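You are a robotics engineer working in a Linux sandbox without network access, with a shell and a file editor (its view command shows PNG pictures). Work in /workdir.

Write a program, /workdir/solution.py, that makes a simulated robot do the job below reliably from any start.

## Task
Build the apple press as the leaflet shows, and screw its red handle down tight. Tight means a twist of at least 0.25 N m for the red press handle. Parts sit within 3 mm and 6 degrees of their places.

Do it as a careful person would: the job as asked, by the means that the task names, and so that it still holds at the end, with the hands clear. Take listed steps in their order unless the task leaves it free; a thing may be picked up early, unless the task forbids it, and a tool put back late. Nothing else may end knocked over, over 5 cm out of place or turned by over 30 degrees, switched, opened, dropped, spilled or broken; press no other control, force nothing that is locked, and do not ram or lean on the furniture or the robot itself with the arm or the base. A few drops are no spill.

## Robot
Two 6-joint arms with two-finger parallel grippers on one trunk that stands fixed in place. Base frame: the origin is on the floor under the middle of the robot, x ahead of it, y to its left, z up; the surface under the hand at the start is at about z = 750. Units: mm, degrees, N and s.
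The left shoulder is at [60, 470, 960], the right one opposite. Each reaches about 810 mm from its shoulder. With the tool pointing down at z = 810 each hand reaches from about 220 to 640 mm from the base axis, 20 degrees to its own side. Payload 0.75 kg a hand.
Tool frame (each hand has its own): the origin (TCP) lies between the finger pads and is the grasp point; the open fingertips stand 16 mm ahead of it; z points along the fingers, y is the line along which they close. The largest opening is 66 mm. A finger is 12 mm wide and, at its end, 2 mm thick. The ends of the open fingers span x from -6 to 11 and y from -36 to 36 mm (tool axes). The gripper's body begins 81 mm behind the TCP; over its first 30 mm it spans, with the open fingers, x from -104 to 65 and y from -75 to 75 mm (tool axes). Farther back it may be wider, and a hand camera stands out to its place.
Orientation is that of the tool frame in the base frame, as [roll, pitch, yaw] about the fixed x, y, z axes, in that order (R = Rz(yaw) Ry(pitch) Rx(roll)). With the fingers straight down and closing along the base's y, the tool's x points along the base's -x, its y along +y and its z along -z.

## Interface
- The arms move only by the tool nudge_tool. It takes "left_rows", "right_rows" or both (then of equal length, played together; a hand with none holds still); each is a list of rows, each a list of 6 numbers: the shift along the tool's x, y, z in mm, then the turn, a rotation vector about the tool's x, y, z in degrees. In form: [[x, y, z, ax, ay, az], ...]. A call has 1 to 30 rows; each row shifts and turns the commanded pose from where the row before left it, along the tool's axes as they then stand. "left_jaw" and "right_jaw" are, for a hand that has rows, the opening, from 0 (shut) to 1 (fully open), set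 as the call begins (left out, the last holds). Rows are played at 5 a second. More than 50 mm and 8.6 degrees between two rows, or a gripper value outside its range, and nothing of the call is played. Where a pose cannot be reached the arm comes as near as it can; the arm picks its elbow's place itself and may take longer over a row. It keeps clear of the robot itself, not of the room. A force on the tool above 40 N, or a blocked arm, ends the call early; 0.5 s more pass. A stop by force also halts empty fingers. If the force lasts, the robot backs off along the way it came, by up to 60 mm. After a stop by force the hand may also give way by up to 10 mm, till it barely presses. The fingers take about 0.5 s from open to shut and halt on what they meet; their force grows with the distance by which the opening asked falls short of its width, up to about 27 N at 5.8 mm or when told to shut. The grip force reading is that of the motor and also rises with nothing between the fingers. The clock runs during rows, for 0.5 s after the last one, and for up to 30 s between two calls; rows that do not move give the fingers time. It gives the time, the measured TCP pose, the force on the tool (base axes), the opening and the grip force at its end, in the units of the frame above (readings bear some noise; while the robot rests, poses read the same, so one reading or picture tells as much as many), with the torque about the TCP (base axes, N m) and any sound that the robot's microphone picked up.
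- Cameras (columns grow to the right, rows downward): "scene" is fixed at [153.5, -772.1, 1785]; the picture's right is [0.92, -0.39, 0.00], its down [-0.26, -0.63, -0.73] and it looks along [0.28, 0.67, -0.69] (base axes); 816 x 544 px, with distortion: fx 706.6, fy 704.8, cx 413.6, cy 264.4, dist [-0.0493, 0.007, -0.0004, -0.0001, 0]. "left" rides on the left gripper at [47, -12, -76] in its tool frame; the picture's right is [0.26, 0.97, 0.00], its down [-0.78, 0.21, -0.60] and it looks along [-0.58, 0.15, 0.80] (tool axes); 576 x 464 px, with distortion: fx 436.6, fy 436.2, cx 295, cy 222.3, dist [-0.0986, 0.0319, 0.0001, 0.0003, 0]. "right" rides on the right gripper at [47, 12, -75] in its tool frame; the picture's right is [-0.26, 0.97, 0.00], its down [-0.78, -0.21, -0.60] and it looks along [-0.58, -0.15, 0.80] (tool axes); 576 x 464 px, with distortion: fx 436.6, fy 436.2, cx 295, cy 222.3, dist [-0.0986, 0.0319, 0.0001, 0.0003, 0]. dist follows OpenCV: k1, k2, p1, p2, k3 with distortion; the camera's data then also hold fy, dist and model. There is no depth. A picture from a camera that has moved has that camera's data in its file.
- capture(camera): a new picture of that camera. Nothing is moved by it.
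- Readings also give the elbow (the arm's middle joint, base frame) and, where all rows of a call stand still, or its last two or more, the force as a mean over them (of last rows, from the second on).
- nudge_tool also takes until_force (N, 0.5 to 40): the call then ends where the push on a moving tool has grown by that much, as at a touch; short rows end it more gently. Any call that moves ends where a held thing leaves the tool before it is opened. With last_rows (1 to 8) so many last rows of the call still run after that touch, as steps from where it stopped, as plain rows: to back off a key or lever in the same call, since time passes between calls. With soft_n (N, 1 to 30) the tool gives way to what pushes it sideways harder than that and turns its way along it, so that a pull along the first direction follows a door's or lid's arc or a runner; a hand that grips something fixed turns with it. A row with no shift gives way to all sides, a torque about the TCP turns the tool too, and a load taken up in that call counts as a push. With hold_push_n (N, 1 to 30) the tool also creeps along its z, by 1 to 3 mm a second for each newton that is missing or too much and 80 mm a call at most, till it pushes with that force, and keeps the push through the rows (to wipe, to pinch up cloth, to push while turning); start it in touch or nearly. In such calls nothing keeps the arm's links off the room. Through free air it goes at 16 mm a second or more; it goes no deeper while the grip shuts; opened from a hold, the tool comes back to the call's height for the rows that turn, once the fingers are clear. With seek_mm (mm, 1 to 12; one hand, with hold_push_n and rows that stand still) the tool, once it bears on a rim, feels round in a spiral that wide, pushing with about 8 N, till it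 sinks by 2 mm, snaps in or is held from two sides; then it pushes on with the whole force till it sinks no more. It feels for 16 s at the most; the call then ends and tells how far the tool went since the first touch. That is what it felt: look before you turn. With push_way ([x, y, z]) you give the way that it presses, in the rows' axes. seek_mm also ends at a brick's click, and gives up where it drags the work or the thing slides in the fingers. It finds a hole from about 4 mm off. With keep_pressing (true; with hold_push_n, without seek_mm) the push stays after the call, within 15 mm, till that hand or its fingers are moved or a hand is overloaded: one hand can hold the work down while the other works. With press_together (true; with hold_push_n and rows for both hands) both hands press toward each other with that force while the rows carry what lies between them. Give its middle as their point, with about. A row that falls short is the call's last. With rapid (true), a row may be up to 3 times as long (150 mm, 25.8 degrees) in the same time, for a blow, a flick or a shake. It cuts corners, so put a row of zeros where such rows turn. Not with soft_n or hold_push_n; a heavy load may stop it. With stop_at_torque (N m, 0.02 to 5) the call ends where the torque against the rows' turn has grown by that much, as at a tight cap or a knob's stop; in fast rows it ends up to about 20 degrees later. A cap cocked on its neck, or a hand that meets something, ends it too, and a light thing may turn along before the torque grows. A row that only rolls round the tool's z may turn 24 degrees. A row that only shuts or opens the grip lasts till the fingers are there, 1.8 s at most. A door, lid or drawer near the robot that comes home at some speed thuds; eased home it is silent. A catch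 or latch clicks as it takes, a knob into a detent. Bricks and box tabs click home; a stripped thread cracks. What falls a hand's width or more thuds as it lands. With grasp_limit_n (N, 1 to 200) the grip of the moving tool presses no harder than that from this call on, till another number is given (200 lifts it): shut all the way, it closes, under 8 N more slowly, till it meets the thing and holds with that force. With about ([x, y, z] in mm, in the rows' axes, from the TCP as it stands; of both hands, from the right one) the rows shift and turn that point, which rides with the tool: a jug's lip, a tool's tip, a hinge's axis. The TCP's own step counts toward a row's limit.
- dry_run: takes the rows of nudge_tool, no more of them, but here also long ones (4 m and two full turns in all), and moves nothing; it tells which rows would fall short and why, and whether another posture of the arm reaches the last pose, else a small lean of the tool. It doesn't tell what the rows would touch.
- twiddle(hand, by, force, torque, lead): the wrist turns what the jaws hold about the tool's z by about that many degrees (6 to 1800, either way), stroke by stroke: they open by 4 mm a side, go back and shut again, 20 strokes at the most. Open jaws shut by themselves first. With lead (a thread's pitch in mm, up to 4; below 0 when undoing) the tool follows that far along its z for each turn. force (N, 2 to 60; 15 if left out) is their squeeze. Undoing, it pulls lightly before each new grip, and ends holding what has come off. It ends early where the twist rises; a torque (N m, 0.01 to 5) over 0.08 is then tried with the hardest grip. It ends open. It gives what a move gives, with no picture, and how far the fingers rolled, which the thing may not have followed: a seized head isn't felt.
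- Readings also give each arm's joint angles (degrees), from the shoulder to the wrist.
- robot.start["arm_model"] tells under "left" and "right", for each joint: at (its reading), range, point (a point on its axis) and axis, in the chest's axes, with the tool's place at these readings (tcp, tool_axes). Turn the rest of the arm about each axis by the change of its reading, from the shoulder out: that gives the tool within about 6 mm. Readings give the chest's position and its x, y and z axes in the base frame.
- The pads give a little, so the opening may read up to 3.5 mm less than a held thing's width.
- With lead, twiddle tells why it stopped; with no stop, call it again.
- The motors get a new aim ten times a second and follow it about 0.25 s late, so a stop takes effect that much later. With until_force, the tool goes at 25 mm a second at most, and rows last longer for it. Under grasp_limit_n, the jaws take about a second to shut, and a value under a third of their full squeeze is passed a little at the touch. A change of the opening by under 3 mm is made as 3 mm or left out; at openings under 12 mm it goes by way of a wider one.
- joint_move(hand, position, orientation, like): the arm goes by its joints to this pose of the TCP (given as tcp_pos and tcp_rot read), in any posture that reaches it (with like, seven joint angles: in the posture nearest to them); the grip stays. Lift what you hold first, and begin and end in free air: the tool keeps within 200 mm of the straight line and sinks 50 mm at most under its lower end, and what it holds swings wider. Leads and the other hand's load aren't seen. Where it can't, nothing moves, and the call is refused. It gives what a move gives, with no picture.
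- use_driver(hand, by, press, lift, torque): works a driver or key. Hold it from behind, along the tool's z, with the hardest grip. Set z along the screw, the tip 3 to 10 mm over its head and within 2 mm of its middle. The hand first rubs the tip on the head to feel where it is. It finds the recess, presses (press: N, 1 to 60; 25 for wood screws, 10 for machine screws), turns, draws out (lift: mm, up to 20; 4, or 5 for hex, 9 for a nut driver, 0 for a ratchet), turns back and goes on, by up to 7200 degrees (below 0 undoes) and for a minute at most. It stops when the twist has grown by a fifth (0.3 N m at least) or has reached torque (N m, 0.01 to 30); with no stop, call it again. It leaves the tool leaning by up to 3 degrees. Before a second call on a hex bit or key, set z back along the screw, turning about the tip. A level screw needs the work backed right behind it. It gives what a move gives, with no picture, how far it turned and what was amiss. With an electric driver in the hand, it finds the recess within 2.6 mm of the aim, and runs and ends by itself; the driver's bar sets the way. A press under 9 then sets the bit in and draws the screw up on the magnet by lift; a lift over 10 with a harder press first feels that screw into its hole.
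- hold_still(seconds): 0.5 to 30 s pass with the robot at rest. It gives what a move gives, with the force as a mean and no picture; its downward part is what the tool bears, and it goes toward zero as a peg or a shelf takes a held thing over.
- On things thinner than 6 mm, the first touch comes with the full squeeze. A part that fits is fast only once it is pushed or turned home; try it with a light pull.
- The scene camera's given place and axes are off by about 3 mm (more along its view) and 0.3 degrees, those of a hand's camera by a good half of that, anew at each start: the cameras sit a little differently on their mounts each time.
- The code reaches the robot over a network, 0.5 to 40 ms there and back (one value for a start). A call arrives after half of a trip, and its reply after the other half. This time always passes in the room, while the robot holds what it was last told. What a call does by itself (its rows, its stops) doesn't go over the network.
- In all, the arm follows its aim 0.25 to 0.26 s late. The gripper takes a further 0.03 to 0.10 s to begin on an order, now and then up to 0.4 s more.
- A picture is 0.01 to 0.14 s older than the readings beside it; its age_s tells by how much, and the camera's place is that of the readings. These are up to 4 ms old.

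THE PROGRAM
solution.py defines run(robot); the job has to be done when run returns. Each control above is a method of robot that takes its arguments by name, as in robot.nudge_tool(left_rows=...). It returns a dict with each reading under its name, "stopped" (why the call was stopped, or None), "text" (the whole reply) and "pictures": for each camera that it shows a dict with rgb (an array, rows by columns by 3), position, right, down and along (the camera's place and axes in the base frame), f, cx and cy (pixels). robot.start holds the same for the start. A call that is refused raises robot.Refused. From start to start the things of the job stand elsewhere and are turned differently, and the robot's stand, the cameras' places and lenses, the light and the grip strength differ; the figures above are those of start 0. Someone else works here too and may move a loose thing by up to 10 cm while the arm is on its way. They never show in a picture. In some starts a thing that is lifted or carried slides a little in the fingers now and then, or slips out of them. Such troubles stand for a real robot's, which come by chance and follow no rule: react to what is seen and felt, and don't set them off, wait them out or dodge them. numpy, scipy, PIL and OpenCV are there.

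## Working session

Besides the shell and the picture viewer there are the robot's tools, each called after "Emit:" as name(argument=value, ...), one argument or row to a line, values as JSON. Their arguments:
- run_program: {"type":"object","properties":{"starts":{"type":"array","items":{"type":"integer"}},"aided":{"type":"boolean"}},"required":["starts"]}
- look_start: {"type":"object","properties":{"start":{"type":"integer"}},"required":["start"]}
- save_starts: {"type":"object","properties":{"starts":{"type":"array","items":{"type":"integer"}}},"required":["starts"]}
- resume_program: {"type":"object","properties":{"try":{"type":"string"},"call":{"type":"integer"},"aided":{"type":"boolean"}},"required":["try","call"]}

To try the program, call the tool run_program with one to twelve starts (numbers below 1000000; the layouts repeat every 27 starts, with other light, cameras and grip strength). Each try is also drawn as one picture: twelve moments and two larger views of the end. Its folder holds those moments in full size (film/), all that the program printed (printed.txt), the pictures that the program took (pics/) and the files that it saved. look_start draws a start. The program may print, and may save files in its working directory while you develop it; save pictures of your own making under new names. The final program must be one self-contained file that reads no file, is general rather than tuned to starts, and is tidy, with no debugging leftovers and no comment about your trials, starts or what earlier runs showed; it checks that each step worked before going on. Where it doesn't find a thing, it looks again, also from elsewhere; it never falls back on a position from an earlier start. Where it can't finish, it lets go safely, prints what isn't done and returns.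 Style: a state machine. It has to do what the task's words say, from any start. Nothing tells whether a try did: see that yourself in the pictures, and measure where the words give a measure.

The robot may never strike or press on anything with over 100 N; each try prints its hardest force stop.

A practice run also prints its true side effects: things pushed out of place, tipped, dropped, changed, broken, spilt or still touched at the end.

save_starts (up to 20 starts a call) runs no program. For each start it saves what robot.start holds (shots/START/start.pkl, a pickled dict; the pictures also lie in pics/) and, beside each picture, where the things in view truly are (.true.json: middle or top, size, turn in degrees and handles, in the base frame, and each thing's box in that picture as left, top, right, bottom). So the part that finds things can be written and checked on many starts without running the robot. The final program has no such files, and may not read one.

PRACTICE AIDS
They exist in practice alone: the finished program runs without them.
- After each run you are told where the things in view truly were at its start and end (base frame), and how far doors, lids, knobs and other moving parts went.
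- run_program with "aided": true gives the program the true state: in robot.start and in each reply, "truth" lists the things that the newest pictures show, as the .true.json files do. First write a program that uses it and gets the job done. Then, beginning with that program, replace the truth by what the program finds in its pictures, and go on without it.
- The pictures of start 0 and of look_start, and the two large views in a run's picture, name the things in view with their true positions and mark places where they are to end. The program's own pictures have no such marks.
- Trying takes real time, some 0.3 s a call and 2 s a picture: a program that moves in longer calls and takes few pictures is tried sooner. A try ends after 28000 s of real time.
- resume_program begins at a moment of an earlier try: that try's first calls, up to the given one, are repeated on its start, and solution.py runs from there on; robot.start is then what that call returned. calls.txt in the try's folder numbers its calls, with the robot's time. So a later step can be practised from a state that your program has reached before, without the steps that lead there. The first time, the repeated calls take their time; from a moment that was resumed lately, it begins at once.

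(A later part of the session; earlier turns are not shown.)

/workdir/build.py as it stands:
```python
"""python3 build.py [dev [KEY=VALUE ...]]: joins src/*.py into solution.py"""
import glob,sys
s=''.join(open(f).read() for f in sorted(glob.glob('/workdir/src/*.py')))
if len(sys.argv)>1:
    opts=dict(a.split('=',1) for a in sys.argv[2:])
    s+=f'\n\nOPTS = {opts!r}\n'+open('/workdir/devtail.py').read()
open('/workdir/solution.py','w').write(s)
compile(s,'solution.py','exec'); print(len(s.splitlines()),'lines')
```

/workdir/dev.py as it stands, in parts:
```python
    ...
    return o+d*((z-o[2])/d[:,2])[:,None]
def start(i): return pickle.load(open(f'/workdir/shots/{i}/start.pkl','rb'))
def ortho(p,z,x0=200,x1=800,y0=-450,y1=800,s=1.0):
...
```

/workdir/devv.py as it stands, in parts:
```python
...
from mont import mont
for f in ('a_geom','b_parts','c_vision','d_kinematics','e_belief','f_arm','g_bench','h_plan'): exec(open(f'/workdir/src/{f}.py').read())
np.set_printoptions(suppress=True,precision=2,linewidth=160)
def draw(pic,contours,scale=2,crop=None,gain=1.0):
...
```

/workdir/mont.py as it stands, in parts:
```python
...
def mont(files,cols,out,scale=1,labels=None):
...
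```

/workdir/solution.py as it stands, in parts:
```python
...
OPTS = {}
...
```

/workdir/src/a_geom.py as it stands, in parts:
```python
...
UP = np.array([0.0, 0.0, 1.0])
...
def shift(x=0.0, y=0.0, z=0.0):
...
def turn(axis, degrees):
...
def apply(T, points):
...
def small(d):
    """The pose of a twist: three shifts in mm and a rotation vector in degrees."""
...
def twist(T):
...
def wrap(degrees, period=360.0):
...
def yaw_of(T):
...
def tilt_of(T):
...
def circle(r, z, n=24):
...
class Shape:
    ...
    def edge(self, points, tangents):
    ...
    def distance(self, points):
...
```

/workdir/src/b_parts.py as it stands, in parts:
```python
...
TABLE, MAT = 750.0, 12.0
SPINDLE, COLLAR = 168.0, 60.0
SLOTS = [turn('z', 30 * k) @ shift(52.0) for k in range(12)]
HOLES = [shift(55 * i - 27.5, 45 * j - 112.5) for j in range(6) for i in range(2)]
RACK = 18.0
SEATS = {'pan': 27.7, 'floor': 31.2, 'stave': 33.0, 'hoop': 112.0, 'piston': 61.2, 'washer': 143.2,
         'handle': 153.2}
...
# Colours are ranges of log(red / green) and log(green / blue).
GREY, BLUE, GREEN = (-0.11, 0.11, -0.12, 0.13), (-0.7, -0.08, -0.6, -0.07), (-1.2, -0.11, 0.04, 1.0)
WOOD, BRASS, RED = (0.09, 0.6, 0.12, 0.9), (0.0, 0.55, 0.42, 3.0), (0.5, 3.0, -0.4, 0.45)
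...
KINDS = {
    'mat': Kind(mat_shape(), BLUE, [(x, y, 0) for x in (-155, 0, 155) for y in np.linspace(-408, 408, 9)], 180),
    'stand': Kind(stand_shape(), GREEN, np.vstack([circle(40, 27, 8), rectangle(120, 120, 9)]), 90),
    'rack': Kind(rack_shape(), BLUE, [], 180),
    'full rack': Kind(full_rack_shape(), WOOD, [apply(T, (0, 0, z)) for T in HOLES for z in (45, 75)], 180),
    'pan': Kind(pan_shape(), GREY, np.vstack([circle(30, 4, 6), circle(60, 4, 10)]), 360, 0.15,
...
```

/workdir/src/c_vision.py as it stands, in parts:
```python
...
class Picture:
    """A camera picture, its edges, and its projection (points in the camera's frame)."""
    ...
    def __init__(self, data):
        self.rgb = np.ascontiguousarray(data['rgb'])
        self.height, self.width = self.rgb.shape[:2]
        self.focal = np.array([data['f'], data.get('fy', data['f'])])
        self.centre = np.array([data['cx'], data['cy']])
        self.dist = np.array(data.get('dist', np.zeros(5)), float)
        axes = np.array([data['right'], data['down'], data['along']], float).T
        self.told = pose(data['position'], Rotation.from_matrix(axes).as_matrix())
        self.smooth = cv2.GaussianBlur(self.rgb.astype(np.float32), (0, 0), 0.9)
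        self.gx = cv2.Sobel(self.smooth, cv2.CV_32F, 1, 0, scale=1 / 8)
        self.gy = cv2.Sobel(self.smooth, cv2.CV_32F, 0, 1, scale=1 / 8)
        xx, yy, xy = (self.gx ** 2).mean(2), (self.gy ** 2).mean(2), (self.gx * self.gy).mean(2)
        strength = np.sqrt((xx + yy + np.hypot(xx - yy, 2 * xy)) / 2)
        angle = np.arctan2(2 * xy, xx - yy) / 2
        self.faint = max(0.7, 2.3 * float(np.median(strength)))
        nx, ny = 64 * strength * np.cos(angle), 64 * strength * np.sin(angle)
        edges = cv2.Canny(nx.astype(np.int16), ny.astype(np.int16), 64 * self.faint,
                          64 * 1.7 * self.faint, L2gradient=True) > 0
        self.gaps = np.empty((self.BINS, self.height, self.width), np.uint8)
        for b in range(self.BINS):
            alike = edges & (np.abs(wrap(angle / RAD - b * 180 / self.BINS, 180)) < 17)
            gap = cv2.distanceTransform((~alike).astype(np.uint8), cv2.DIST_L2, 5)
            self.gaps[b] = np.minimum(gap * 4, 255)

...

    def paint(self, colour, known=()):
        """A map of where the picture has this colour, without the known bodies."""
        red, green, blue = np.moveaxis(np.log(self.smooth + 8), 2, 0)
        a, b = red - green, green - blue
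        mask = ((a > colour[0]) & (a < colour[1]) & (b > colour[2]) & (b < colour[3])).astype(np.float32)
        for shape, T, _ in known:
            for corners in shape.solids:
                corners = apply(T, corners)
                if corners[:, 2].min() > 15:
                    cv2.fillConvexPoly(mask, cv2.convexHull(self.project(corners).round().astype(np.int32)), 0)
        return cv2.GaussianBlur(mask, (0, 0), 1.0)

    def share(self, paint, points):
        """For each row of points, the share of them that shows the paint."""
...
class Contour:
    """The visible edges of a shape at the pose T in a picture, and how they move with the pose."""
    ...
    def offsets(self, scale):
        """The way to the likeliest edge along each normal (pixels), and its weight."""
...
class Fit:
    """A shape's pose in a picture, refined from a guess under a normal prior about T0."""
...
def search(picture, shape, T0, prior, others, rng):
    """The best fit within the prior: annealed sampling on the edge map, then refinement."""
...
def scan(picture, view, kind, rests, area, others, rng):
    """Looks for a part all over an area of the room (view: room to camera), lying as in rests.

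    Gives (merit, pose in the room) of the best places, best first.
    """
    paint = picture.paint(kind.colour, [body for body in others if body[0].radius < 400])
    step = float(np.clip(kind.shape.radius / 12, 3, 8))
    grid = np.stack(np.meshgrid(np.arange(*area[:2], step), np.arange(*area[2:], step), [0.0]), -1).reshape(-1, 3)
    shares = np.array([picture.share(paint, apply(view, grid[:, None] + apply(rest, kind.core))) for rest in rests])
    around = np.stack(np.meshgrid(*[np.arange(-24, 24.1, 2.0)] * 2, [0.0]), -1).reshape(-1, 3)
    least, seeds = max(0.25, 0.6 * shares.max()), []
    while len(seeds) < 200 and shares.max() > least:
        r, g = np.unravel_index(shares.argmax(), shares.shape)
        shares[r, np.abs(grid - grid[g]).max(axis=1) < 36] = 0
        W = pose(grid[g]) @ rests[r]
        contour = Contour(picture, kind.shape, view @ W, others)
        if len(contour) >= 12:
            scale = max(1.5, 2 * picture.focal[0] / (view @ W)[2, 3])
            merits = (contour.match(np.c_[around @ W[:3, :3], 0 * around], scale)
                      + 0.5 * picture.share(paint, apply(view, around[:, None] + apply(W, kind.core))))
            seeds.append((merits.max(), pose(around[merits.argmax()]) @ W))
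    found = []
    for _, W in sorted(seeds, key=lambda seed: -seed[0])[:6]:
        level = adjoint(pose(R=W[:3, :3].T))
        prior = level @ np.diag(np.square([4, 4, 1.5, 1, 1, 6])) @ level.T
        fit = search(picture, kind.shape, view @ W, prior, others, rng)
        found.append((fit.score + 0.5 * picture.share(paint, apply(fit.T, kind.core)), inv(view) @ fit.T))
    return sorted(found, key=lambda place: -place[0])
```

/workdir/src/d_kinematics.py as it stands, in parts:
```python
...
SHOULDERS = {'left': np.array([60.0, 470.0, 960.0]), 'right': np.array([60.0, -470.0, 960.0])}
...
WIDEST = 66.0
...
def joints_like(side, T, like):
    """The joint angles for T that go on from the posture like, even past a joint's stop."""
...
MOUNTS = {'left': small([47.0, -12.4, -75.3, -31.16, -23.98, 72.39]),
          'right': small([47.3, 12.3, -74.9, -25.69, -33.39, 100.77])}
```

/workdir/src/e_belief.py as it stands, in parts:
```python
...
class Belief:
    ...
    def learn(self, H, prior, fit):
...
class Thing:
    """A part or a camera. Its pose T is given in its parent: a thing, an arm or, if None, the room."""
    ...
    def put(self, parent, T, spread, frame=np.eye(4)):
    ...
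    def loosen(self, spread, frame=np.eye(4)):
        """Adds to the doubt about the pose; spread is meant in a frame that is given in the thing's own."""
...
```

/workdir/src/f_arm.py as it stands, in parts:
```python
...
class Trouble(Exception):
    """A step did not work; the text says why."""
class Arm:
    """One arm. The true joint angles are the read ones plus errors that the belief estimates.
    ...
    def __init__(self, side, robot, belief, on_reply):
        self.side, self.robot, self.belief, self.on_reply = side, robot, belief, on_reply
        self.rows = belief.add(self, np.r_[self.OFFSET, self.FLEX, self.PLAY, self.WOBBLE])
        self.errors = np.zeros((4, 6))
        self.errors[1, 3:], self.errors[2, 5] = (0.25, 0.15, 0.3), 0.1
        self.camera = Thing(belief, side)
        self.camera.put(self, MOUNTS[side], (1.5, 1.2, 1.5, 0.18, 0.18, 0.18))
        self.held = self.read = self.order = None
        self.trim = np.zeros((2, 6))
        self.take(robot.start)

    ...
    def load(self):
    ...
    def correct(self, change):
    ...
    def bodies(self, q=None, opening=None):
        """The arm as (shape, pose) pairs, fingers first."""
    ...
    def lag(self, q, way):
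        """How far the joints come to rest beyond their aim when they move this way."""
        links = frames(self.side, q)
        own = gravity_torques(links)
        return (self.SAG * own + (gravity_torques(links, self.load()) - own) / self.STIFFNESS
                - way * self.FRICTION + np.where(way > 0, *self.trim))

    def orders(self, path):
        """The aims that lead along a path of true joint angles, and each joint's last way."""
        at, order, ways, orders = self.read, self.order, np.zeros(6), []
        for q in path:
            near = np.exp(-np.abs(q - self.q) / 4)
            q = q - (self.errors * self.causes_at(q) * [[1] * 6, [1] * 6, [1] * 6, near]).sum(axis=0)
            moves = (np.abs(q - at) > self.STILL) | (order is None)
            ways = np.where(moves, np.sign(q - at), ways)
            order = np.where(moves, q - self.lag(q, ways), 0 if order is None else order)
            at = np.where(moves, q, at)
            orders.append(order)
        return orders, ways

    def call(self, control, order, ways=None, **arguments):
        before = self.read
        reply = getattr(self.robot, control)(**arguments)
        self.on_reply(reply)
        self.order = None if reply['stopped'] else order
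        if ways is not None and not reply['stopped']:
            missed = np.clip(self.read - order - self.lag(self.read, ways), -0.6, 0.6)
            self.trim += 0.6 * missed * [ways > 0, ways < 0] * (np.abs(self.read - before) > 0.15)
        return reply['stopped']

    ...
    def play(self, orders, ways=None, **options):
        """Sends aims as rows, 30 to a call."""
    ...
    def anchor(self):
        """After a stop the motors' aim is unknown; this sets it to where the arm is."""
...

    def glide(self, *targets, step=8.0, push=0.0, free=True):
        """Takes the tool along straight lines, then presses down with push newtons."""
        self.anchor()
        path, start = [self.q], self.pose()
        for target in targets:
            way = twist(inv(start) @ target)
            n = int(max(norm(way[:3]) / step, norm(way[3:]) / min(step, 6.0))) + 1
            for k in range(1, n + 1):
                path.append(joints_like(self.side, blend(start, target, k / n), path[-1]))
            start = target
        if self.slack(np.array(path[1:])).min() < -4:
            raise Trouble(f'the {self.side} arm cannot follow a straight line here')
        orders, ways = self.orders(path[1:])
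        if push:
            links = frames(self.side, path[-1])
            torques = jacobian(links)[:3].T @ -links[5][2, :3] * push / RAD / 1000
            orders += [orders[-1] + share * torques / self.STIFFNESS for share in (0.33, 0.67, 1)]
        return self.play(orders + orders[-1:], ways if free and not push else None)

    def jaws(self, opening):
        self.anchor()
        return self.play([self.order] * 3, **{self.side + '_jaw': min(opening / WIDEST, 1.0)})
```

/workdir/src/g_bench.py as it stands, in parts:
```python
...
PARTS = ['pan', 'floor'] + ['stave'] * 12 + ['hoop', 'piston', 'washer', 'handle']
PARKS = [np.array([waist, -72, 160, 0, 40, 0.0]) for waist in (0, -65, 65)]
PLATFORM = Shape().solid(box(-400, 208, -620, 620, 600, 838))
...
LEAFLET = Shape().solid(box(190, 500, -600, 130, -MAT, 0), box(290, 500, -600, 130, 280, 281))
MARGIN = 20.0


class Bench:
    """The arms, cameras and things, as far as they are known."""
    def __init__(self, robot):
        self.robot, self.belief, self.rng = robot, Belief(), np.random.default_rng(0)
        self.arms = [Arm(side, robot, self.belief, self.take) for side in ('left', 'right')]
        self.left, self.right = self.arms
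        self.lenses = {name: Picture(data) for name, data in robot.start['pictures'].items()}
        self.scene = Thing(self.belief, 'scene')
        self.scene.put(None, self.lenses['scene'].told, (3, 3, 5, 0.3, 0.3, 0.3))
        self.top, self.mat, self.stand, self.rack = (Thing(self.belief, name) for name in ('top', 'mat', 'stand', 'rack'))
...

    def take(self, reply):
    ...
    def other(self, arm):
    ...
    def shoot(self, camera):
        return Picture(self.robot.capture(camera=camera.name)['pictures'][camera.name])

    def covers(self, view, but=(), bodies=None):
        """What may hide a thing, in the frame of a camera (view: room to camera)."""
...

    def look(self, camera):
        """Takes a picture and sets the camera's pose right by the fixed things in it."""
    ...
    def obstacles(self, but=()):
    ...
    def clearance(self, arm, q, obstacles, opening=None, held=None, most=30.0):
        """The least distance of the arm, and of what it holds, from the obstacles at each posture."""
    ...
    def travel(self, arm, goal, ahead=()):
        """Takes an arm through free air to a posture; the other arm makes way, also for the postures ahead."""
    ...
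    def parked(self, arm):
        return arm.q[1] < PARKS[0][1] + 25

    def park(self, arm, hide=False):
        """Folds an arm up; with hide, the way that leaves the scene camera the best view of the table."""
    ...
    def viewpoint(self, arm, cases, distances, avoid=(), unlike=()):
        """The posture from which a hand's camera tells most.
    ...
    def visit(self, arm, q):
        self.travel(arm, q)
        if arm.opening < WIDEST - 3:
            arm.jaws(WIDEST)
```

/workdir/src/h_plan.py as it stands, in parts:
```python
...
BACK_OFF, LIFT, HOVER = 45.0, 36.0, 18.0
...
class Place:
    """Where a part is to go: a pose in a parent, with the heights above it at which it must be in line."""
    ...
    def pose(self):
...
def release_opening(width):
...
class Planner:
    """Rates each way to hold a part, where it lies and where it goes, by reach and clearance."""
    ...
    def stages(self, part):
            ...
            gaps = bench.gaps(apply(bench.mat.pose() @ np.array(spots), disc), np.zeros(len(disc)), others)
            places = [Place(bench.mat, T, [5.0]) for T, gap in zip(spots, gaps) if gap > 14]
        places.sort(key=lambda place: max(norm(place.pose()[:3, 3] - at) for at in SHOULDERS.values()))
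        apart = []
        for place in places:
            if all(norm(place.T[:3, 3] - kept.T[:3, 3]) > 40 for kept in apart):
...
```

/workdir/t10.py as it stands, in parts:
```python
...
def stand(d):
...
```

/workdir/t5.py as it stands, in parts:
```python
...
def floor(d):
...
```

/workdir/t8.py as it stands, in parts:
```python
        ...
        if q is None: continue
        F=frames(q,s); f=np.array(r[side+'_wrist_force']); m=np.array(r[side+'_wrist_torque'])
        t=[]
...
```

```bash
cd /workdir && python3 - <<'E'
s=open('src/c_vision.py').read()
s=s.replace('''        self.faint = max(0.7''','''        self.cast = np.zeros(2)
        self.faint = max(0.7''')
s=s.replace('''    def paint(self, colour, known=()):
        """A map of where the picture has this colour, without the known bodies."""
        red, green, blue = np.moveaxis(np.log(self.smooth + 8), 2, 0)
        a, b = red - green, green - blue
''','''    def hues(self):
        """log(red / green) and log(green / blue), less the camera's colour cast."""
        return -np.diff(np.log(self.smooth + 8), axis=2) - self.cast

    def paint(self, colour, known=()):
        """A map of where the picture has this colour, without the known bodies."""
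        a, b = np.moveaxis(self.hues(), 2, 0)
''')
s=s.replace("least, seeds = max(0.25, 0.6 * shares.max()), []\n    while len(seeds) < 200 and shares.max() > least:","seeds = []\n    while len(seeds) < 240 and shares.max() > 0.3:")
open('src/c_vision.py','w').write(s)

s=open('src/b_parts.py').read()
s=s.replace("GREY, BLUE, GREEN = (-0.11, 0.11, -0.12, 0.13), (-0.7, -0.08, -0.6, -0.07), (-1.2, -0.11, 0.04, 1.0)",
"MAT_HUE = np.array([-0.155, -0.12])\nGREY, BLUE, GREEN = (-0.1, 0.09, -0.09, 0.1), (-0.7, -0.08, -0.6, -0.06), (-1.2, -0.1, 0.05, 1.0)")
open('src/b_parts.py','w').write(s)

s=open('src/f_arm.py').read()
s=s.replace("        self.held = self.read = self.order = None\n","        self.held = self.read = self.order = None\n        self.strained = False\n")
s=s.replace('''            moves = (np.abs(q - at) > self.STILL) | (order is None)
            ways = np.where(moves, np.sign(q - at), ways)
            order = np.where(moves, q - self.lag(q, ways), 0 if order is None else order)
''','''            moves = np.abs(q - at) > self.STILL
            ways = np.where(moves, np.sign(q - at), ways)
            order = q - self.lag(q, ways) if order is None else np.where(moves, q - self.lag(q, ways), order)
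''')
s=s.replace("at, order, ways, orders = self.read, self.order, np.zeros(6), []","at, order, ways, orders = self.read, None if self.strained else self.order, np.zeros(6), []")
s=s.replace('''        if ways is not None and not reply['stopped']:
            missed = np.clip(self.read - order - self.lag(self.read, ways), -0.6, 0.6)
            self.trim += 0.6 * missed * [ways > 0, ways < 0] * (np.abs(self.read - before) > 0.15)
''','''        self.strained = ways is None
        if ways is not None and not reply['stopped']:
            missed = self.read - order - self.lag(self.read, ways)
            if np.abs(missed).max() < 1.2:
                self.trim += 0.6 * missed * [ways > 0, ways < 0] * (np.abs(self.read - before) > 0.15)
''')
s=s.replace("- way * self.FRICTION + np.where(way > 0, *self.trim))","- way * self.FRICTION + (1 + way) / 2 * self.trim[0] + (1 - way) / 2 * self.trim[1])")
s=s.replace('''    def glide(self, *targets, step=8.0, push=0.0, free=True):
        """Takes the tool along straight lines, then presses down with push newtons."""''','''    def glide(self, *targets, step=8.0, push=0.0, free=True):
        """Takes the tool along straight lines, then presses down with push newtons; free: it touches nothing."""''')
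s=s.replace('''    def jaws(self, opening):
        self.anchor()
        return self.play([self.order] * 3, **{self.side + '_jaw': min(opening / WIDEST, 1.0)})
''','''    def jaws(self, opening):
        self.anchor()
        self.play([self.order] * 2, **{self.side + '_jaw': min(opening / WIDEST, 1.0)})
''')
open('src/f_arm.py','w').write(s)

s=open('src/g_bench.py').read()
s=s.replace("np.array([waist, -72, 160, 0, 40, 0.0])","np.array([waist, -64, 156, 0, 38, 0.0])")
s=s.replace("return arm.q[1] < PARKS[0][1] + 25","return arm.q[1] < -50")
s=s.replace('''        self.scene = Thing(self.belief, 'scene')''','''        self.casts = {name: np.zeros(2) for name in self.lenses}
        self.scene = Thing(self.belief, 'scene')''')
s=s.replace('''        return Picture(self.robot.capture(camera=camera.name)['pictures'][camera.name])
''','''        """A picture, its colours balanced by the mat or, before that is found, by its brightest parts."""
        picture = Picture(self.robot.capture(camera=camera.name)['pictures'][camera.name])
        hues = picture.hues()
        if self.mat.T is None:
            light = picture.smooth.sum(axis=2)
            self.casts[camera.name] = np.median(hues[light >= np.percentile(light, 85)], axis=0)
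        else:
            casts = hues.reshape(-1, 2)[::7] - MAT_HUE
            casts = casts[norm(casts - self.casts[camera.name], axis=1) < 0.1]
            if len(casts) > hues.size / 14 * 0.15:
                self.casts[camera.name] = np.median(casts, axis=0)
        picture.cast = self.casts[camera.name]
        return picture
''')
open('src/g_bench.py','w').write(s)
E
git init -q . 2>/dev/null; mv src/h_plan.py src/i_plan.py
cat > src/h_find.py <<'E'


# ---------------------------------------------------------------- finding things

ROOM = np.array([220.0, 820, -480, 800])
SCAN_TURNS = {'mat': [0], 'stand': range(0, 90, 10), 'full rack': range(0, 180, 6), 'floor': (0, 10, 20),
              'handle': range(0, 180, 15)}
LIKE_TURNS = {'pan': range(0, 360, 4), 'floor': (0, 30, 60)}


class Finder:
    """Finds things whose place is not known, and how they lie."""

    def __init__(self, bench):
        self.bench = bench

    def area(self, near=None, reach=130.0):
        """The part of the table in which to look: round a place, else round the mat, else all of it."""
        if near is not None:
            return np.repeat(near[:2], 2) + reach * np.array([-1, 1, -1, 1])
        if self.bench.mat.T is None:
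            return ROOM
        corners = apply(self.bench.mat.pose(), self.bench.mat.kind.shape.corners)[:, :2]
        return np.c_[corners.min(axis=0) - 90, corners.max(axis=0) + 90].ravel()

    def spot(self, picture, camera, thing, area):
        """Scans an area of a picture for a thing, and takes in its pose if it is there."""
        bench, view = self.bench, inv(camera.pose())
        name = 'full rack' if thing is bench.rack else thing.name
        kind, others = KINDS[name], bench.covers(view, [thing])
        rests = [bench.top.pose() @ turn('z', yaw) for yaw in SCAN_TURNS.get(name, [0])]
        for merit, W in scan(picture, view, kind, rests, area, others, bench.rng)[:2]:
            if merit < 0.62:
                break
            fit, flat = self.settle(picture, view, kind, W, others)
            fit = self.orient(picture, kind, fit, LIKE_TURNS.get(name, ()), others)
            paint = picture.paint(kind.colour)
            if fit.count >= 16 and fit.score + 0.5 * picture.share(paint, apply(fit.T, kind.core)) > 0.95:
                T = inv(bench.top.pose()) @ camera.pose() @ fit.T
                if flat:
                    thing.put(bench.top, shift(*T[:2, 3]) @ turn('z', yaw_of(T)), (20, 20, 0.25, 0.2, 0.2, 8))
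                else:
                    thing.put(bench.top, T, (20, 20, 5, 5, 5, 8))
                if thing is bench.rack:
                    self.fill_rack()
                bench.adopt(picture, camera, thing, fit)
                return True
        return False

    def fill_rack(self):
        for stave, hole in zip(self.bench.staves, HOLES):
            stave.put(self.bench.rack, hole, IN_SLOT)

    def leanings(self, kind, W):
        """The ways in which a part near W may hang over the mat's edge."""
        mat = self.bench.mat
        if mat.T is None or not kind.holds:
            return
        T, size = inv(mat.pose()) @ W, mat.kind.shape.corners.max(axis=0)
        for axis in (0, 1):
            out = np.eye(3)[axis] * np.sign(T[axis, 3])
            if T[:3, 3] @ out > size[axis] - 22:
                for tilt in (0, 7, 14, 22, 32, 44):
                    L = small(np.r_[0, 0, 0, tilt * np.cross(UP, out)]) @ turn('z', yaw_of(T))
                    yield mat.pose() @ shift(*T[:2, 3], -MAT - apply(L, kind.shape.corners)[:, 2].min()) @ L

    def settle(self, picture, view, kind, W, others):
        """The best fit of a thing found near W, and whether it stands flat on the mat."""
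        def attempt(V, spread):
            return search(picture, kind.shape, view @ V, np.diag(np.square(spread)), others, self.bench.rng)

        best, flat = attempt(W, (3, 3, 1.5, 0.6, 0.6, 6)), True
        eye, seen = inv(view)[:3, 3], apply(W, kind.shape.middle)
        for V in self.leanings(kind, W):
            middle = apply(V, kind.shape.middle)
            V = pose(eye + (seen - eye) * (middle[2] - eye[2]) / (seen[2] - eye[2]) - middle) @ V
            fit = attempt(V, (4, 4, 2, 4, 4, 8))
            if fit.merit > best.merit + 0.05 * flat:
                best, flat = fit, False
        return best, flat

    @staticmethod
    def orient(picture, kind, fit, turns, others):
        """Of the turns that leave a part looking much the same, the one that fits best."""
        def support(degrees):
            contour = Contour(picture, kind.shape, fit.T @ turn('z', degrees), others)
            return (contour.offsets(2.0)[1] - 0.5).sum() if len(contour) else -np.inf

        if not turns or fit.count < 16:
            return fit
        T = fit.T @ turn('z', max(turns, key=support))
        return Fit(picture, kind.shape, T, np.diag(np.square([2, 2, 1, 0.5, 0.5, 4])), others, T)
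E
python3 - <<'E'
s=open('/workdir/src/g_bench.py').read()
s=s.replace('''    def look(self, camera):''','''    def adopt(self, picture, camera, thing, found):
        """Learns from a thing that has just been put where a fit found it."""
        T, H, prior = self.prior(camera, thing)
        fit = Fit(picture, thing.kind.shape, T, prior, self.covers(inv(camera.pose()), [thing]), found.T, (1.5, 1, 1))
        if fit.count:
            self.belief.learn(H, prior, fit)

    def look(self, camera):''')
s=s.replace("MARGIN = 20.0\n","MARGIN = 20.0\nIN_SLOT = (0.4, 0.4, 0.4, 1.0, 0.8, 1.2)\n")
open('/workdir/src/g_bench.py','w').write(s)
s=open('/workdir/devv.py').read()
s=s.replace("for f in ('a_geom','b_parts','c_vision','d_kinematics','e_belief','f_arm','g_bench','h_plan'): exec(open(f'/workdir/src/{f}.py').read())","import glob\nfor f in sorted(glob.glob('/workdir/src/*.py')): exec(compile(open(f).read(),f,'exec'))")
open('/workdir/devv.py','w').write(s)
E
cat > t18.py <<'E'
from devv import *
from dev import start
import time
ims=[]
for i in map(int,sys.argv[1:]):
    d=pickle.load(open(f'runs/008_start{i}/park.pkl','rb')); tr=d['truth']
    class R:
        start=start(i)
        def capture(camera): return {'pictures':{'scene':d['pic']}}
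    b=Bench(R); f=Finder(b); t=time.time()
    for a,q in zip(b.arms,d['q']): a.read=q; a.correct(np.zeros(24))
    pic=b.shoot(b.scene); line=''; cs=[]
    for th in [b.stand,b.mat,b.rack,b.pan,b.floor,b.hoop,b.piston,b.washer,b.handle]:
        t0=time.time(); ok=f.spot(pic,b.scene,th,f.area())
        if not ok: line+=f' {th.name}:MISSING'; continue
        fit=b.fit(pic,b.scene,th); cs.append(fit.contour); W=th.pose()
        line+=f' {th.name}:{fit.score:.2f}'+(f'/t{tilt_of(W):.0f}' if tilt_of(W)>1 else '')
        for x in tr:
            if th.name in x['name']:
                c=apply(W,[14*(th.name=='pan'),0,0]); line+=f"({norm(c[:2]-x['centre'][:2]):.0f}"+(f",{wrap(yaw_of(W)-x['yaw']+90*(th.name=='pan'),th.kind.period):.0f}" if th.kind.period else '')+')'
    print(i,line,round(time.time()-t,1),flush=True); ims.append(draw(pic,cs,1))
mont(ims,3,'v/a.png',0.8)
E
export OMP_NUM_THREADS=1; python3 t18.py $(seq 0 11)
```

```text
0  stand:0.82 mat:0.78 rack:0.91 pan:0.82(3,1) floor:0.82(3,-0) hoop:0.99(3) piston:0.92(3) washer:0.75/t9 handle:0.81 12.4
1  stand:0.86 mat:0.87 rack:0.85 pan:0.76(17,1) floor:0.85(15,0) hoop:0.98(13) piston:0.78/t15(7) washer:0.95 handle:0.91 11.7
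2  stand:0.75 mat:0.80 rack:0.85 pan:0.83(7,-0) floor:0.79(3,-30) hoop:0.98(3) piston:0.93(3) washer:0.92 handle:0.81 12.1
3  stand:0.82 mat:0.89 rack:0.86 pan:0.74(3,-5) floor:0.83(1,-0) hoop:0.98(2) piston:0.88(2) washer:0.95 handle:0.89 13.8
4  stand:0.84 mat:0.87 rack:0.83 pan:0.78(10,-0) floor:0.82/t9(5,30) hoop:1.00(8) piston:0.83(6) washer:0.87/t24 handle:0.91 15.4
5  stand:0.78 mat:0.84 rack:0.88 pan:0.77(0,0) floor:0.88(1,0) hoop:0.94(2) piston:0.83(6) washer:0.00/t5 handle:0.79 15.0
6  stand:0.78 mat:0.85 rack:0.80 pan:0.83(5,8) floor:0.82(9,0) hoop:0.99(7) piston:0.91(7) washer:0.72/t36 handle:0.81 13.6
7  stand:0.83 mat:0.88 rack:0.77 pan:0.79(5,-1) floor:0.80(5,0) hoop:0.99(5) piston:0.88(5) washer:0.88/t21 handle:0.90 13.6
8  stand:0.76 mat:0.80 rack:0.74 pan:0.82(2,-1) floor:0.79(2,-30) hoop:0.98(1) piston:0.88/t12(6) washer:0.92 handle:0.82 12.7
9  stand:0.86 mat:0.86 rack:0.88 pan:0.82(13,-4) floor:0.82(14,-0) hoop:1.00(13) piston:0.85(12) washer:0.95 handle:0.91 12.3
10  stand:0.81 mat:0.81 rack:0.89 pan:0.77(2,3) floor:0.87(2,0) hoop:0.86(1) piston:0.68(10) washer:0.77 handle:0.83 12.1
11  stand:0.82 mat:0.82 rack:0.89 pan:0.83(11,-1) floor:0.85(11,0) hoop:0.98(9) piston:0.89(8) washer:0.93/t25 handle:0.79 12.4
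```

```bash
cd /workdir && python3 -c "
import cv2
im=cv2.imread('v/a.png'); h,w=im.shape[0]//4,im.shape[1]//3
c=lambda i: cv2.resize(im[i//3*h:(i//3+1)*h,i%3*w:(i%3+1)*w],None,fx=1.4,fy=1.4)
from mont import mont
mont([c(5),c(10)],2,'v/b.png')"
```

```text
(no output)
```

View /workdir/v/b.png

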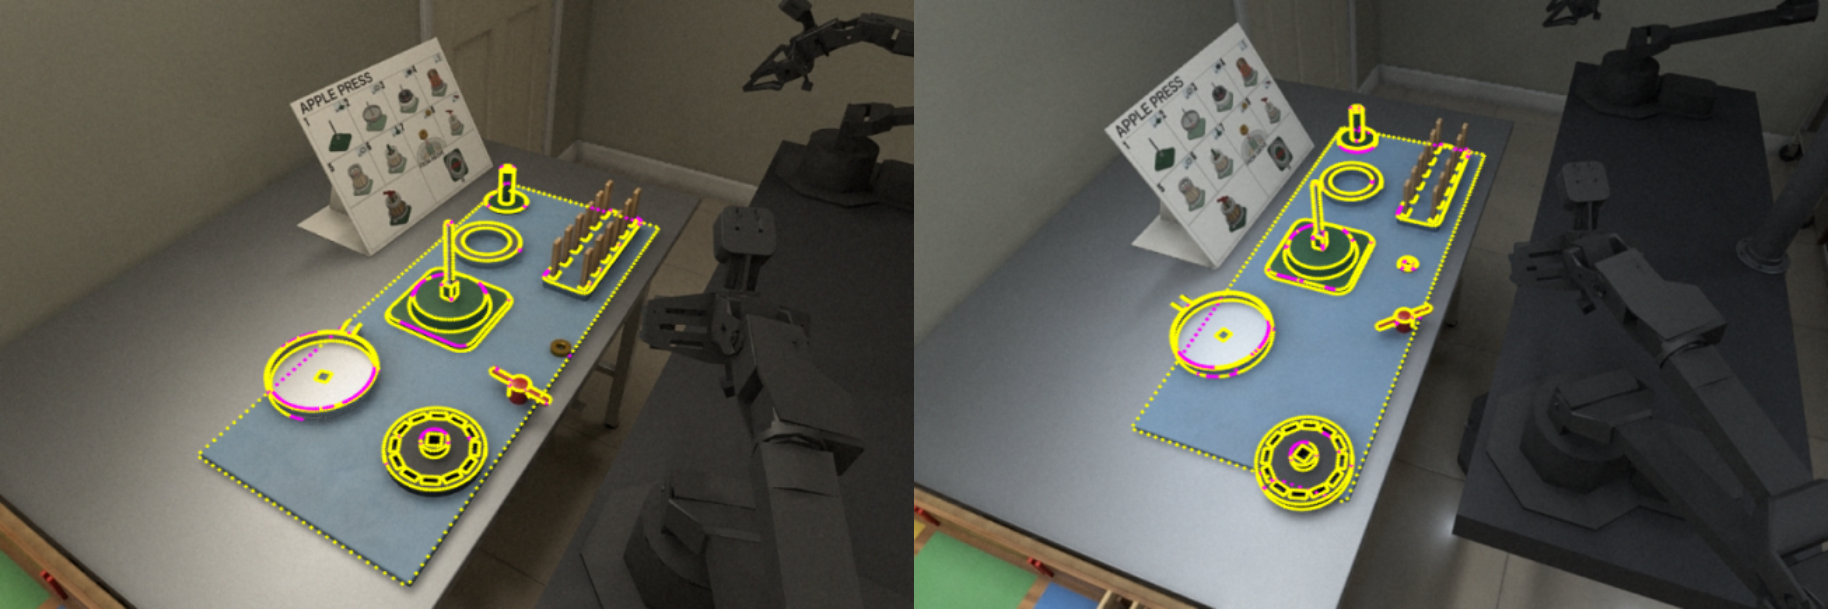

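```bash
cd /workdir && python3 - <<'E'
s=open('src/h_find.py').read()
s=s.replace('''            if fit.merit > best.merit + 0.05 * flat:
''','''            sunk = -mat.kind.shape.distance(apply(inv(view @ mat.pose()) @ fit.T, kind.shape.corners)).min()
            if fit.count >= 16 and fit.merit - 0.03 * max(0, sunk - 1.5) > best.merit + 0.05 * flat:
''')
s=s.replace('''        best, flat = attempt(W, (3, 3, 1.5, 0.6, 0.6, 6)), True
''','''        best, flat, mat = attempt(W, (3, 3, 1.5, 0.6, 0.6, 6)), True, self.bench.mat
''')
open('src/h_find.py','w').write(s)

s=open('src/i_plan.py').read()
s=s.replace('''            places = [Place(bench.mat, T, [5.0]) for T, gap in zip(spots, gaps) if gap > 14]
''','''            places = [Place(bench.mat, T, [5.0]) for T, gap in zip(spots, gaps) if gap > 14]
            if part in (bench.hoop, bench.piston):
                places += [Place(bench.rack, shift(0, y, RACK), [5.0]) for y in (67.5, 22.5, -22.5)]
''')
open('src/i_plan.py','w').write(s)
E
cat > src/j_job.py <<'E'


# ---------------------------------------------------------------- the job

IN_HAND = (1.2, 0.4, 1.2, 1.0, 2.5, 1.0)
SLID = (5.0, 0.6, 6.0, 3.0, 10.0, 3.0)


class Job:
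    """A state machine: each state is a method that does one step, checks it and gives the next state."""

    def __init__(self, robot):
        self.bench = Bench(robot)
        self.finder, self.planner = Finder(self.bench), Planner(self.bench)
        self.parts = self.seat = self.move = None
        self.slots, self.troubles = list(SLOTS), 0

    def run(self, state):
        while state:
            try:
                state = self.step(state)
            except (Trouble, self.bench.robot.Refused) as trouble:
                print(f'{state.__name__}: {trouble}')
                self.troubles += 1
                state = None

    def step(self, state):
        return state()

    # ------------------------------------------------------------ getting to know the table

    def survey(self):
        bench, finder = self.bench, self.finder
        for arm in bench.arms:
            bench.park(arm, hide=True)
        picture = bench.shoot(bench.scene)
        for thing in [bench.stand, bench.mat, bench.rack] + bench.parts:
            if thing.T is None and thing.name != 'stave':
                finder.spot(picture, bench.scene, thing, finder.area())
        return self.calibrate

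    def calibrate(self):
        """Each hand looks at the fixed things from several sides, which shows its joints' errors."""
        bench = self.bench
        for arm in bench.arms:
            earlier = []
            for mark in (bench.stand, bench.rack) * 2 + (bench.stand,):
                if bench.view(arm, mark, (240, 300, 370), earlier):
                    bench.look(arm.camera)
                    earlier.append(arm.q)
        return self.choose

    # ------------------------------------------------------------ one part after the other

    def choose(self):
        bench = self.bench
        waiting = [part for part in bench.parts if not part.seated]
        if not waiting:
            return None
        name = waiting[0].name
        self.parts = [part for part in waiting if part.name == name]
        height = SEATS[name]
        if name == 'stave':
            self.slots.sort(key=lambda T: -norm((bench.floor.pose() @ T)[:2, 3] - SHOULDERS['left'][:2]))
            self.seat = Place(bench.floor, shift(z=height - SEATS['floor']) @ self.slots[0], [19], 102, True)
            return self.plan
        gates = [SPINDLE + 4 - height] + [COLLAR + 4 - height] * (name in ('pan', 'floor'))
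        spout = turn('z', 180 + wrap(yaw_of(bench.stand.T), 90) - yaw_of(bench.stand.T))
        self.seat = Place(bench.stand, shift(z=height) @ spout, gates, None, True)
        return self.inspect

    def inspect(self):
        """A close look at the part, to see how it lies."""
        bench, finder, part = self.bench, self.finder, self.parts[0]
        at = part.pose()[:3, 3]
        arm = min(bench.arms, key=lambda arm: norm(at - SHOULDERS[arm.side]))
        near = 140 + 1.1 * part.kind.shape.radius
        if not bench.view(arm, part, (near, near + 35)):
            raise Trouble(f'no view of the {part.name}')
        if not finder.spot(bench.look(arm.camera), arm.camera, part, finder.area(at)):
            raise Trouble(f'the {part.name} is not where it was')
        return self.plan

    def plan(self):
        self.move = self.planner.plan(self.parts, self.seat)
        return self.approach

    def approach(self):
        """Takes the hand over the part for a last look at it."""
        bench, move = self.bench, self.move
        arm, part = move.arm, move.part
        hover = joints_like(arm.side, part.pose() @ move.grasp @ shift(z=-BACK_OFF), move.pick_posture)
        wide = bench.clearance(arm, hover[None], bench.obstacles(), WIDEST)[0] > 8
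        bench.open(arm, WIDEST if wide else move.opening)
        bench.travel(arm, hover, [move.pick_posture])
        if not bench.measure(bench.look(arm.camera), arm.camera, part).good:
            raise Trouble(f'the {part.name} is not where it was')
        return self.grasp

    def grasp(self):
        bench, move = self.bench, self.move
        arm, part = move.arm, move.part
        tool = part.pose() @ move.grasp
        bench.open(arm, move.opening)
        arm.settle(tool @ shift(z=-BACK_OFF), tool @ shift(z=-20), within=1.5)
        arm.settle(tool, within=0.6)
        arm.jaws(0)
        if not move.width - 4.5 < arm.opening < move.width + 2.5 or arm.opening < 0.6:
            raise Trouble(f'the fingers missed the {part.name}')
        part.put(arm, inv(move.grasp), IN_HAND, move.grasp)
        arm.held = part
        arm.glide(shift(z=LIFT) @ tool, step=6)
        return self.carry

    def tool(self, height, offset=np.eye(4)):
        """The tool's pose that puts the held part this high over its place."""
        return self.move.place.pose() @ shift(z=height) @ offset @ inv(self.move.part.T)

    def height(self):
        return (inv(self.move.place.pose()) @ self.move.part.pose())[2, 3]

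    def carry(self):
        """Takes the part over its place, and the other hand to where it can watch."""
        bench, move = self.bench, self.move
        arm, part, place = move.arm, move.part, move.place
        heights = (place.rise, place.gates[-1] + 8, 0)
        postures = [joints_like(arm.side, self.tool(height), move.place_posture) for height in heights]
        bench.travel(arm, postures[0], postures[1:])
        cases = [(part, place.pose() @ shift(z=height), arm.bodies(q)) for height, q in zip(heights[:2], postures)]
        cases.append((place.parent, place.parent.pose(), arm.bodies(postures[0])))
        leaving = joints_like(arm.side, self.tool(0) @ shift(z=-BACK_OFF), postures[2])
        watcher = bench.other(arm)
        q = bench.viewpoint(watcher, cases[:2 + (place.parent is not bench.mat)], (200, 250, 310, 380),
                            arm.bodies(postures[2]) + arm.bodies(leaving, WIDEST))
        if q is None:
            raise Trouble(f'no view of the held {part.name}')
        bench.visit(watcher, q)
        return self.align

    def watch(self):
        """Measures the held part with the other hand's camera."""
        bench, part, arm = self.bench, self.move.part, self.move.arm
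        camera = bench.other(arm).camera
        picture = bench.look(camera)
        if not bench.measure(picture, camera, part).good:
            part.loosen(SLID, inv(part.T))
            if not bench.measure(picture, camera, part).good:
                raise Trouble(f'the held {part.name} is not seen')

    def align(self):
        self.watch()
        self.move.arm.settle(self.tool(self.move.place.rise), within=1.0)
        return self.lower

    def sink(self, height, push=0.0):
        """Lowers the part in short stages; False where it meets something on the way."""
        arm = self.move.arm
        stages = np.linspace(self.height(), height, int(abs(self.height() - height) / 30) + 2)[1:]
        for stage in stages:
            arm.glide(self.tool(stage), step=5, push=push * (stage == height), free=False)
            if self.height() > stage + 3:
                return False
        return True

    def wiggle(self, height):
        """Works the part about a little under a light push; True once it has gone down."""
        arm = self.move.arm
        for reach in (1.5, 3.0):
            level = self.height() - 5
            arm.glide(*[self.tool(level, small(np.r_[reach * c, reach * s, 0, reach * s / 2, -reach * c / 2, reach * c * s * 2]))
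                        for c, s, _ in circle(1, 0, 8)], free=False)
            if self.height() < level + 2 and self.sink(height, 3):
                return True
        return False

    def lower(self):
        arm, place = self.move.arm, self.move.place
        for gate, then in zip(place.gates, place.gates[1:] + [0]):
            if gate == place.gates[-1] and place.rise > gate + 40:
                if not self.sink(gate + 6):
                    raise Trouble('stuck on the way')
                self.watch()
            arm.settle(self.tool(gate), within=0.5)
            goal = then + 6 * (then > 0)
            if not (self.sink(goal, 3 * (then == 0)) or self.wiggle(goal)):
                raise Trouble(f'the {self.move.part.name} is stuck {self.height():.0f} mm over its place')
        return self.release

    def release(self):
        move = self.move
        arm, part = move.arm, move.part
        arm.glide(arm.pose(), free=False)
        arm.jaws(release_opening(move.width))
        arm.held = None
        part.put(move.place.parent, move.place.T, IN_SLOT if part.name == 'stave' else (1.0, 1.0, 1.0, 0.6, 0.6, 2.0))
        arm.glide(arm.pose() @ shift(z=-BACK_OFF), step=6)
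        return self.check

    def check(self):
        bench, move = self.bench, self.move
        camera = bench.other(move.arm).camera
        if not bench.measure(bench.look(camera), camera, move.part).good:
            raise Trouble(f'the {move.part.name} is not seen in its place')
        if move.place.final:
            move.part.seated = True
            self.slots = self.slots[move.part.name == 'stave':]
            return self.choose
        return self.plan
E
cat > src/z_run.py <<'E'


def run(robot):
    job = Job(robot)
    job.run(job.survey)
E
python3 - <<'E'
s=open('/workdir/src/f_arm.py').read()
s=s.replace('''    def jaws(self, opening):''','''    def settle(self, *targets, within):
        """Glides through free air and corrects till the tool is within so many mm of the last target."""
        for _ in range(3):
            miss = twist(inv(targets[-1]) @ self.pose())
            if max(norm(miss[:3]), 1.5 * norm(miss[3:])) < within:
                return
            stopped = self.glide(*targets)
            if stopped:
                raise Trouble(f'the {self.side} arm was stopped: {stopped}')
            targets = targets[-1:]

    def jaws(self, opening):''')
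s=s.replace('''        self.play([self.order] * 2, **{self.side + '_jaw': min(opening / WIDEST, 1.0)})
''','''        strained = self.strained
        self.play([self.order] * 2, **{self.side + '_jaw': min(opening / WIDEST, 1.0)})
        self.strained = strained or not opening
''')
open('/workdir/src/f_arm.py','w').write(s)
s=open('/workdir/src/g_bench.py').read()
s=s.replace('''        self.travel(arm, q)
        if arm.opening < WIDEST - 3:
            arm.jaws(WIDEST)
''','''        self.travel(arm, q)
        self.open(arm, WIDEST)

    def open(self, arm, opening):
        if abs(arm.opening - opening) > 2:
            arm.jaws(opening)
''')
open('/workdir/src/g_bench.py','w').write(s)
E
cat > devtail.py <<'E'
# ======== development tail: logging, overlays, checkpoints
import pickle, os, time, traceback
np.set_printoptions(suppress=True, precision=2, linewidth=170)
LOGF = None
N = [0]
OVER = {}
def log(*a):
    LOGF.write(f'[{N[0]}] ' + ' '.join(str(x) for x in a) + '\n'); LOGF.flush()
_print = print
def print(*a):
    log('PRINT', *a)
    if not OPTS.get('quiet'): _print(f'[{N[0]}]', *a)
class Proxy:
    def __init__(s, r, start): s.r = r; s.start = start; s.Refused = r.Refused; s.last = start; s.truth = None
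    def __getattr__(s, k):
        def f(**a):
            N[0] += 1
            try: rep = getattr(s.r, k)(**a)
            except s.Refused as e:
                log('REFUSED', k, e); raise
            if k == 'capture':
                rep['pictures'][a['camera']]['n'] = N[0]
                if rep.get('truth'): s.truth = rep['truth']
            else:
                s.last = rep
                extra = {x: v for x, v in rep.items() if not x.startswith(('left_', 'right_', 'chest')) and x not in ('t', 'text', 'stopped', 'pictures', 'truth') and 'joints allow' not in x}
                if rep['stopped'] or extra: log('REPLY', k, rep['stopped'], extra)
            return rep
        return f
_pinit = Picture.__init__
def pinit(s, data):
    _pinit(s, data); s.n = data.get('n', 0)
Picture.__init__ = pinit
def overlay(picture, camera, fit):
    key = f'{picture.n:04d}_{camera.name}'
    if key not in OVER:
        OVER.clear(); OVER[key] = []
    c = fit.contour
    if len(c) and fit.count:
        OVER[key].append(np.c_[c.pixels, fit.weight].astype(np.float32))
        pickle.dump(OVER[key], open(f'ov_{key}.pkl', 'wb'))
_measure = Bench.measure
def measure(s, picture, camera, thing, *a, **k):
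    sd = np.sqrt(np.diag(s.prior(camera, thing)[2]))
    fit = _measure(s, picture, camera, thing, *a, **k)
    overlay(picture, camera, fit)
    if fit.count: log(f'  see {camera.name[0]} {thing.name} n{fit.count} s{fit.score:.2f} u{fit.surprise:.0f} d{norm(fit.T[:3,3]):.0f}', 'OK' if fit.good else 'BAD', 'off', fit.off.round(1), 'sd', sd.round(1))
    else: log(f'  see {camera.name[0]} {thing.name} nothing')
    return fit
Bench.measure = measure
_adopt = Bench.adopt
def adopt(s, picture, camera, thing, fit):
    _adopt(s, picture, camera, thing, fit); overlay(picture, camera, fit); W = thing.pose()
    log(f'  found {camera.name[0]} {thing.name} n{fit.count} s{fit.score:.2f}', W[:3, 3].round(1), f'yaw {yaw_of(W):.1f} tilt {tilt_of(W):.1f}')
Bench.adopt = adopt
_glide = Arm.glide
def glide(s, *t, **k):
    r = _glide(s, *t, **k); d = twist(inv(t[-1]) @ s.pose()); R = t[-1][:3, :3]
    log(f'  glide {s.side[0]} miss', (R @ d[:3]).round(1), (R @ d[3:]).round(1), k or '', 'F', s.robot.last[s.side + '_wrist_force'], f'w{s.opening}')
    return r
Arm.glide = glide
_swing = Arm.swing
def swing(s, q):
    r = _swing(s, q); log(f'  swing {s.side[0]}', q.round(0), 'miss', (s.q - q).round(1), f'w{s.opening}'); return r
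Arm.swing = swing
_jaws = Arm.jaws
def jaws(s, o):
    _jaws(s, o); log(f'  jaws {s.side[0]} {o:.1f} -> {s.opening}')
Arm.jaws = jaws
def nodes(b): return b.belief.nodes
def save(job, state):
    b = job.bench; ns = nodes(b)
    ref = lambda x: None if x is None else ns.index(x)
    d = dict(P=b.belief.P, state=state.__name__, n=N[0], casts=b.casts, last={k: v for k, v in b.robot.last.items() if k != 'pictures'},
             job={k: v for k, v in vars(job).items() if isinstance(v, (int, float, str, dict)) or k == 'slots'}, nodes=[])
    for x in ns:
        if isinstance(x, Arm): d['nodes'].append(dict(errors=x.errors, read=x.read, order=x.order, trim=x.trim, strained=x.strained))
        else: d['nodes'].append(dict(parent=ref(x.parent), T=x.T, seated=x.seated))
    pickle.dump(d, open(f'cp_{N[0]:04d}.pkl', 'wb'))
def load(job, d):
    b = job.bench; ns = nodes(b); b.belief.P = d['P']; b.casts = d['casts']; vars(job).update(d['job'])
    for x, v in zip(ns, d['nodes']):
        vars(x).update(v)
        if not isinstance(x, Arm): x.parent = None if v['parent'] is None else ns[v['parent']]
    b.take(d['last']); b.robot.last = d['last']
class Done(BaseException): pass
def step(s, state):
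    b = s.bench; name = state.__name__
    if name in ('choose', 'tighten', 'screw') and not any(a.held for a in b.arms): save(s, state)
    seated = sum(p.seated for p in b.parts)
    if name == 'choose' and seated >= int(OPTS.get('stop', 99)) or name == OPTS.get('until') or s.troubles > int(OPTS.get('troubles', 999)): raise Done
    t = time.process_time(); log(f'== {name} seated {seated} t {b.robot.last["t"]}')
    nxt = state()
    if name == 'plan' and s.move:
        m = s.move; log(f'  move {m.arm.side} {m.part.name} at {m.part.pose()[:3,3].round(0)} w{m.width} lean {180-tilt_of(m.grasp):.0f} merit {m.merit:.1f} final {m.place.final} to {m.place.pose()[:3,3].round(0)}', m.pick_posture.round(0), m.place_posture.round(0))
    if name in ('lower',): log(f'  height {s.height():.1f}')
    if name == 'calibrate':
        for a in b.arms: log(a.side, a.errors[0], np.sqrt(np.diag(b.belief.P)[a.rows[:6]]), twist(inv(MOUNTS[a.side]) @ a.camera.T))
    if time.process_time() - t > 5: log(f'  cpu {time.process_time() - t:.0f}')
    return nxt
Job.step = step
def run(robot):
    global LOGF
    LOGF = open('log.txt', 'w'); t0 = time.time()
    if 'resume' in OPTS:
        folder, n = OPTS['resume'].split(':'); N[0] = int(n)
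        start = pickle.load(open(f'/workdir/runs/{folder}/start.pkl', 'rb'))
    else: start = robot.start
    pickle.dump(start, open('start.pkl', 'wb'))
    job = Job(Proxy(robot, start)); state = job.survey
    if 'resume' in OPTS:
        d = pickle.load(open(f'/workdir/runs/{folder}/cp_{int(n):04d}.pkl', 'rb')); load(job, d); state = getattr(job, d['state'])
    try:
        if 'hook' in OPTS:
            g = dict(globals(), job=job, b=job.bench, robot=job.bench.robot); exec(open('/workdir/' + OPTS['hook']).read(), g)
        else: job.run(state)
    except Done: pass
    except Exception: _print(traceback.format_exc()[-1500:])
    _print('seated', sum(p.seated for p in job.bench.parts), 'troubles', job.troubles, 'real', round(time.time() - t0), 'cpu', round(time.process_time()))
    LOGF.close()
E
cat > show.py <<'E'
"""show.py RUN n1 n2 ... [cols=3 scale=1 gain=1 raw=1]: montage of the pictures of these calls (a:b = range) with overlays"""
import sys,glob,pickle,cv2,numpy as np,os
from mont import mont
run=glob.glob('/workdir/runs/'+sys.argv[1]+'*')[0]; o=dict(a.split('=') for a in sys.argv[2:] if '=' in a); ims=[];labs=[]
pics={int(os.path.basename(f).split('_')[0]):f for f in sorted(glob.glob(run+'/pics/*.png'))}
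ns=[]
for a in sys.argv[2:]:
    if '=' in a: continue
    if ':' in a: ns+=[n for n in sorted(pics) if int(a.split(':')[0])<=n<=int(a.split(':')[1])]
    else: ns.append(int(a))
S=float(o.get('scale',1)); sh=int(o.get('shift',0))
for n in ns:
    im=cv2.imread(pics[n]); im=np.clip(im*float(o.get('gain',1.3)),0,255).astype(np.uint8); im=cv2.resize(im,None,fx=S,fy=S,interpolation=cv2.INTER_CUBIC if S>1 else cv2.INTER_AREA)
    for f in glob.glob(f'{run}/ov_{n+sh:04d}_*.pkl') if 'raw' not in o else []:
        for c in pickle.load(open(f,'rb')):
            for u,v,w in c: cv2.circle(im,(int(((u+.5)*S-.5)*8),int(((v+.5)*S-.5)*8)),7,(0,255,255) if w>.4 else (255,0,255),-1,cv2.LINE_AA,3)
    if 'crop' in o:
        x0,y0,x1,y1=[int(int(v)*S) for v in o['crop'].split(',')]; im=im[y0:y1,x0:x1]
    ims.append(im); labs.append(n)
mont(ims,min(len(ims),int(o.get('cols',3))),'/workdir/v/a.png',1,labs)
E
python3 build.py dev stop=4
```

```text
1751 lines
```

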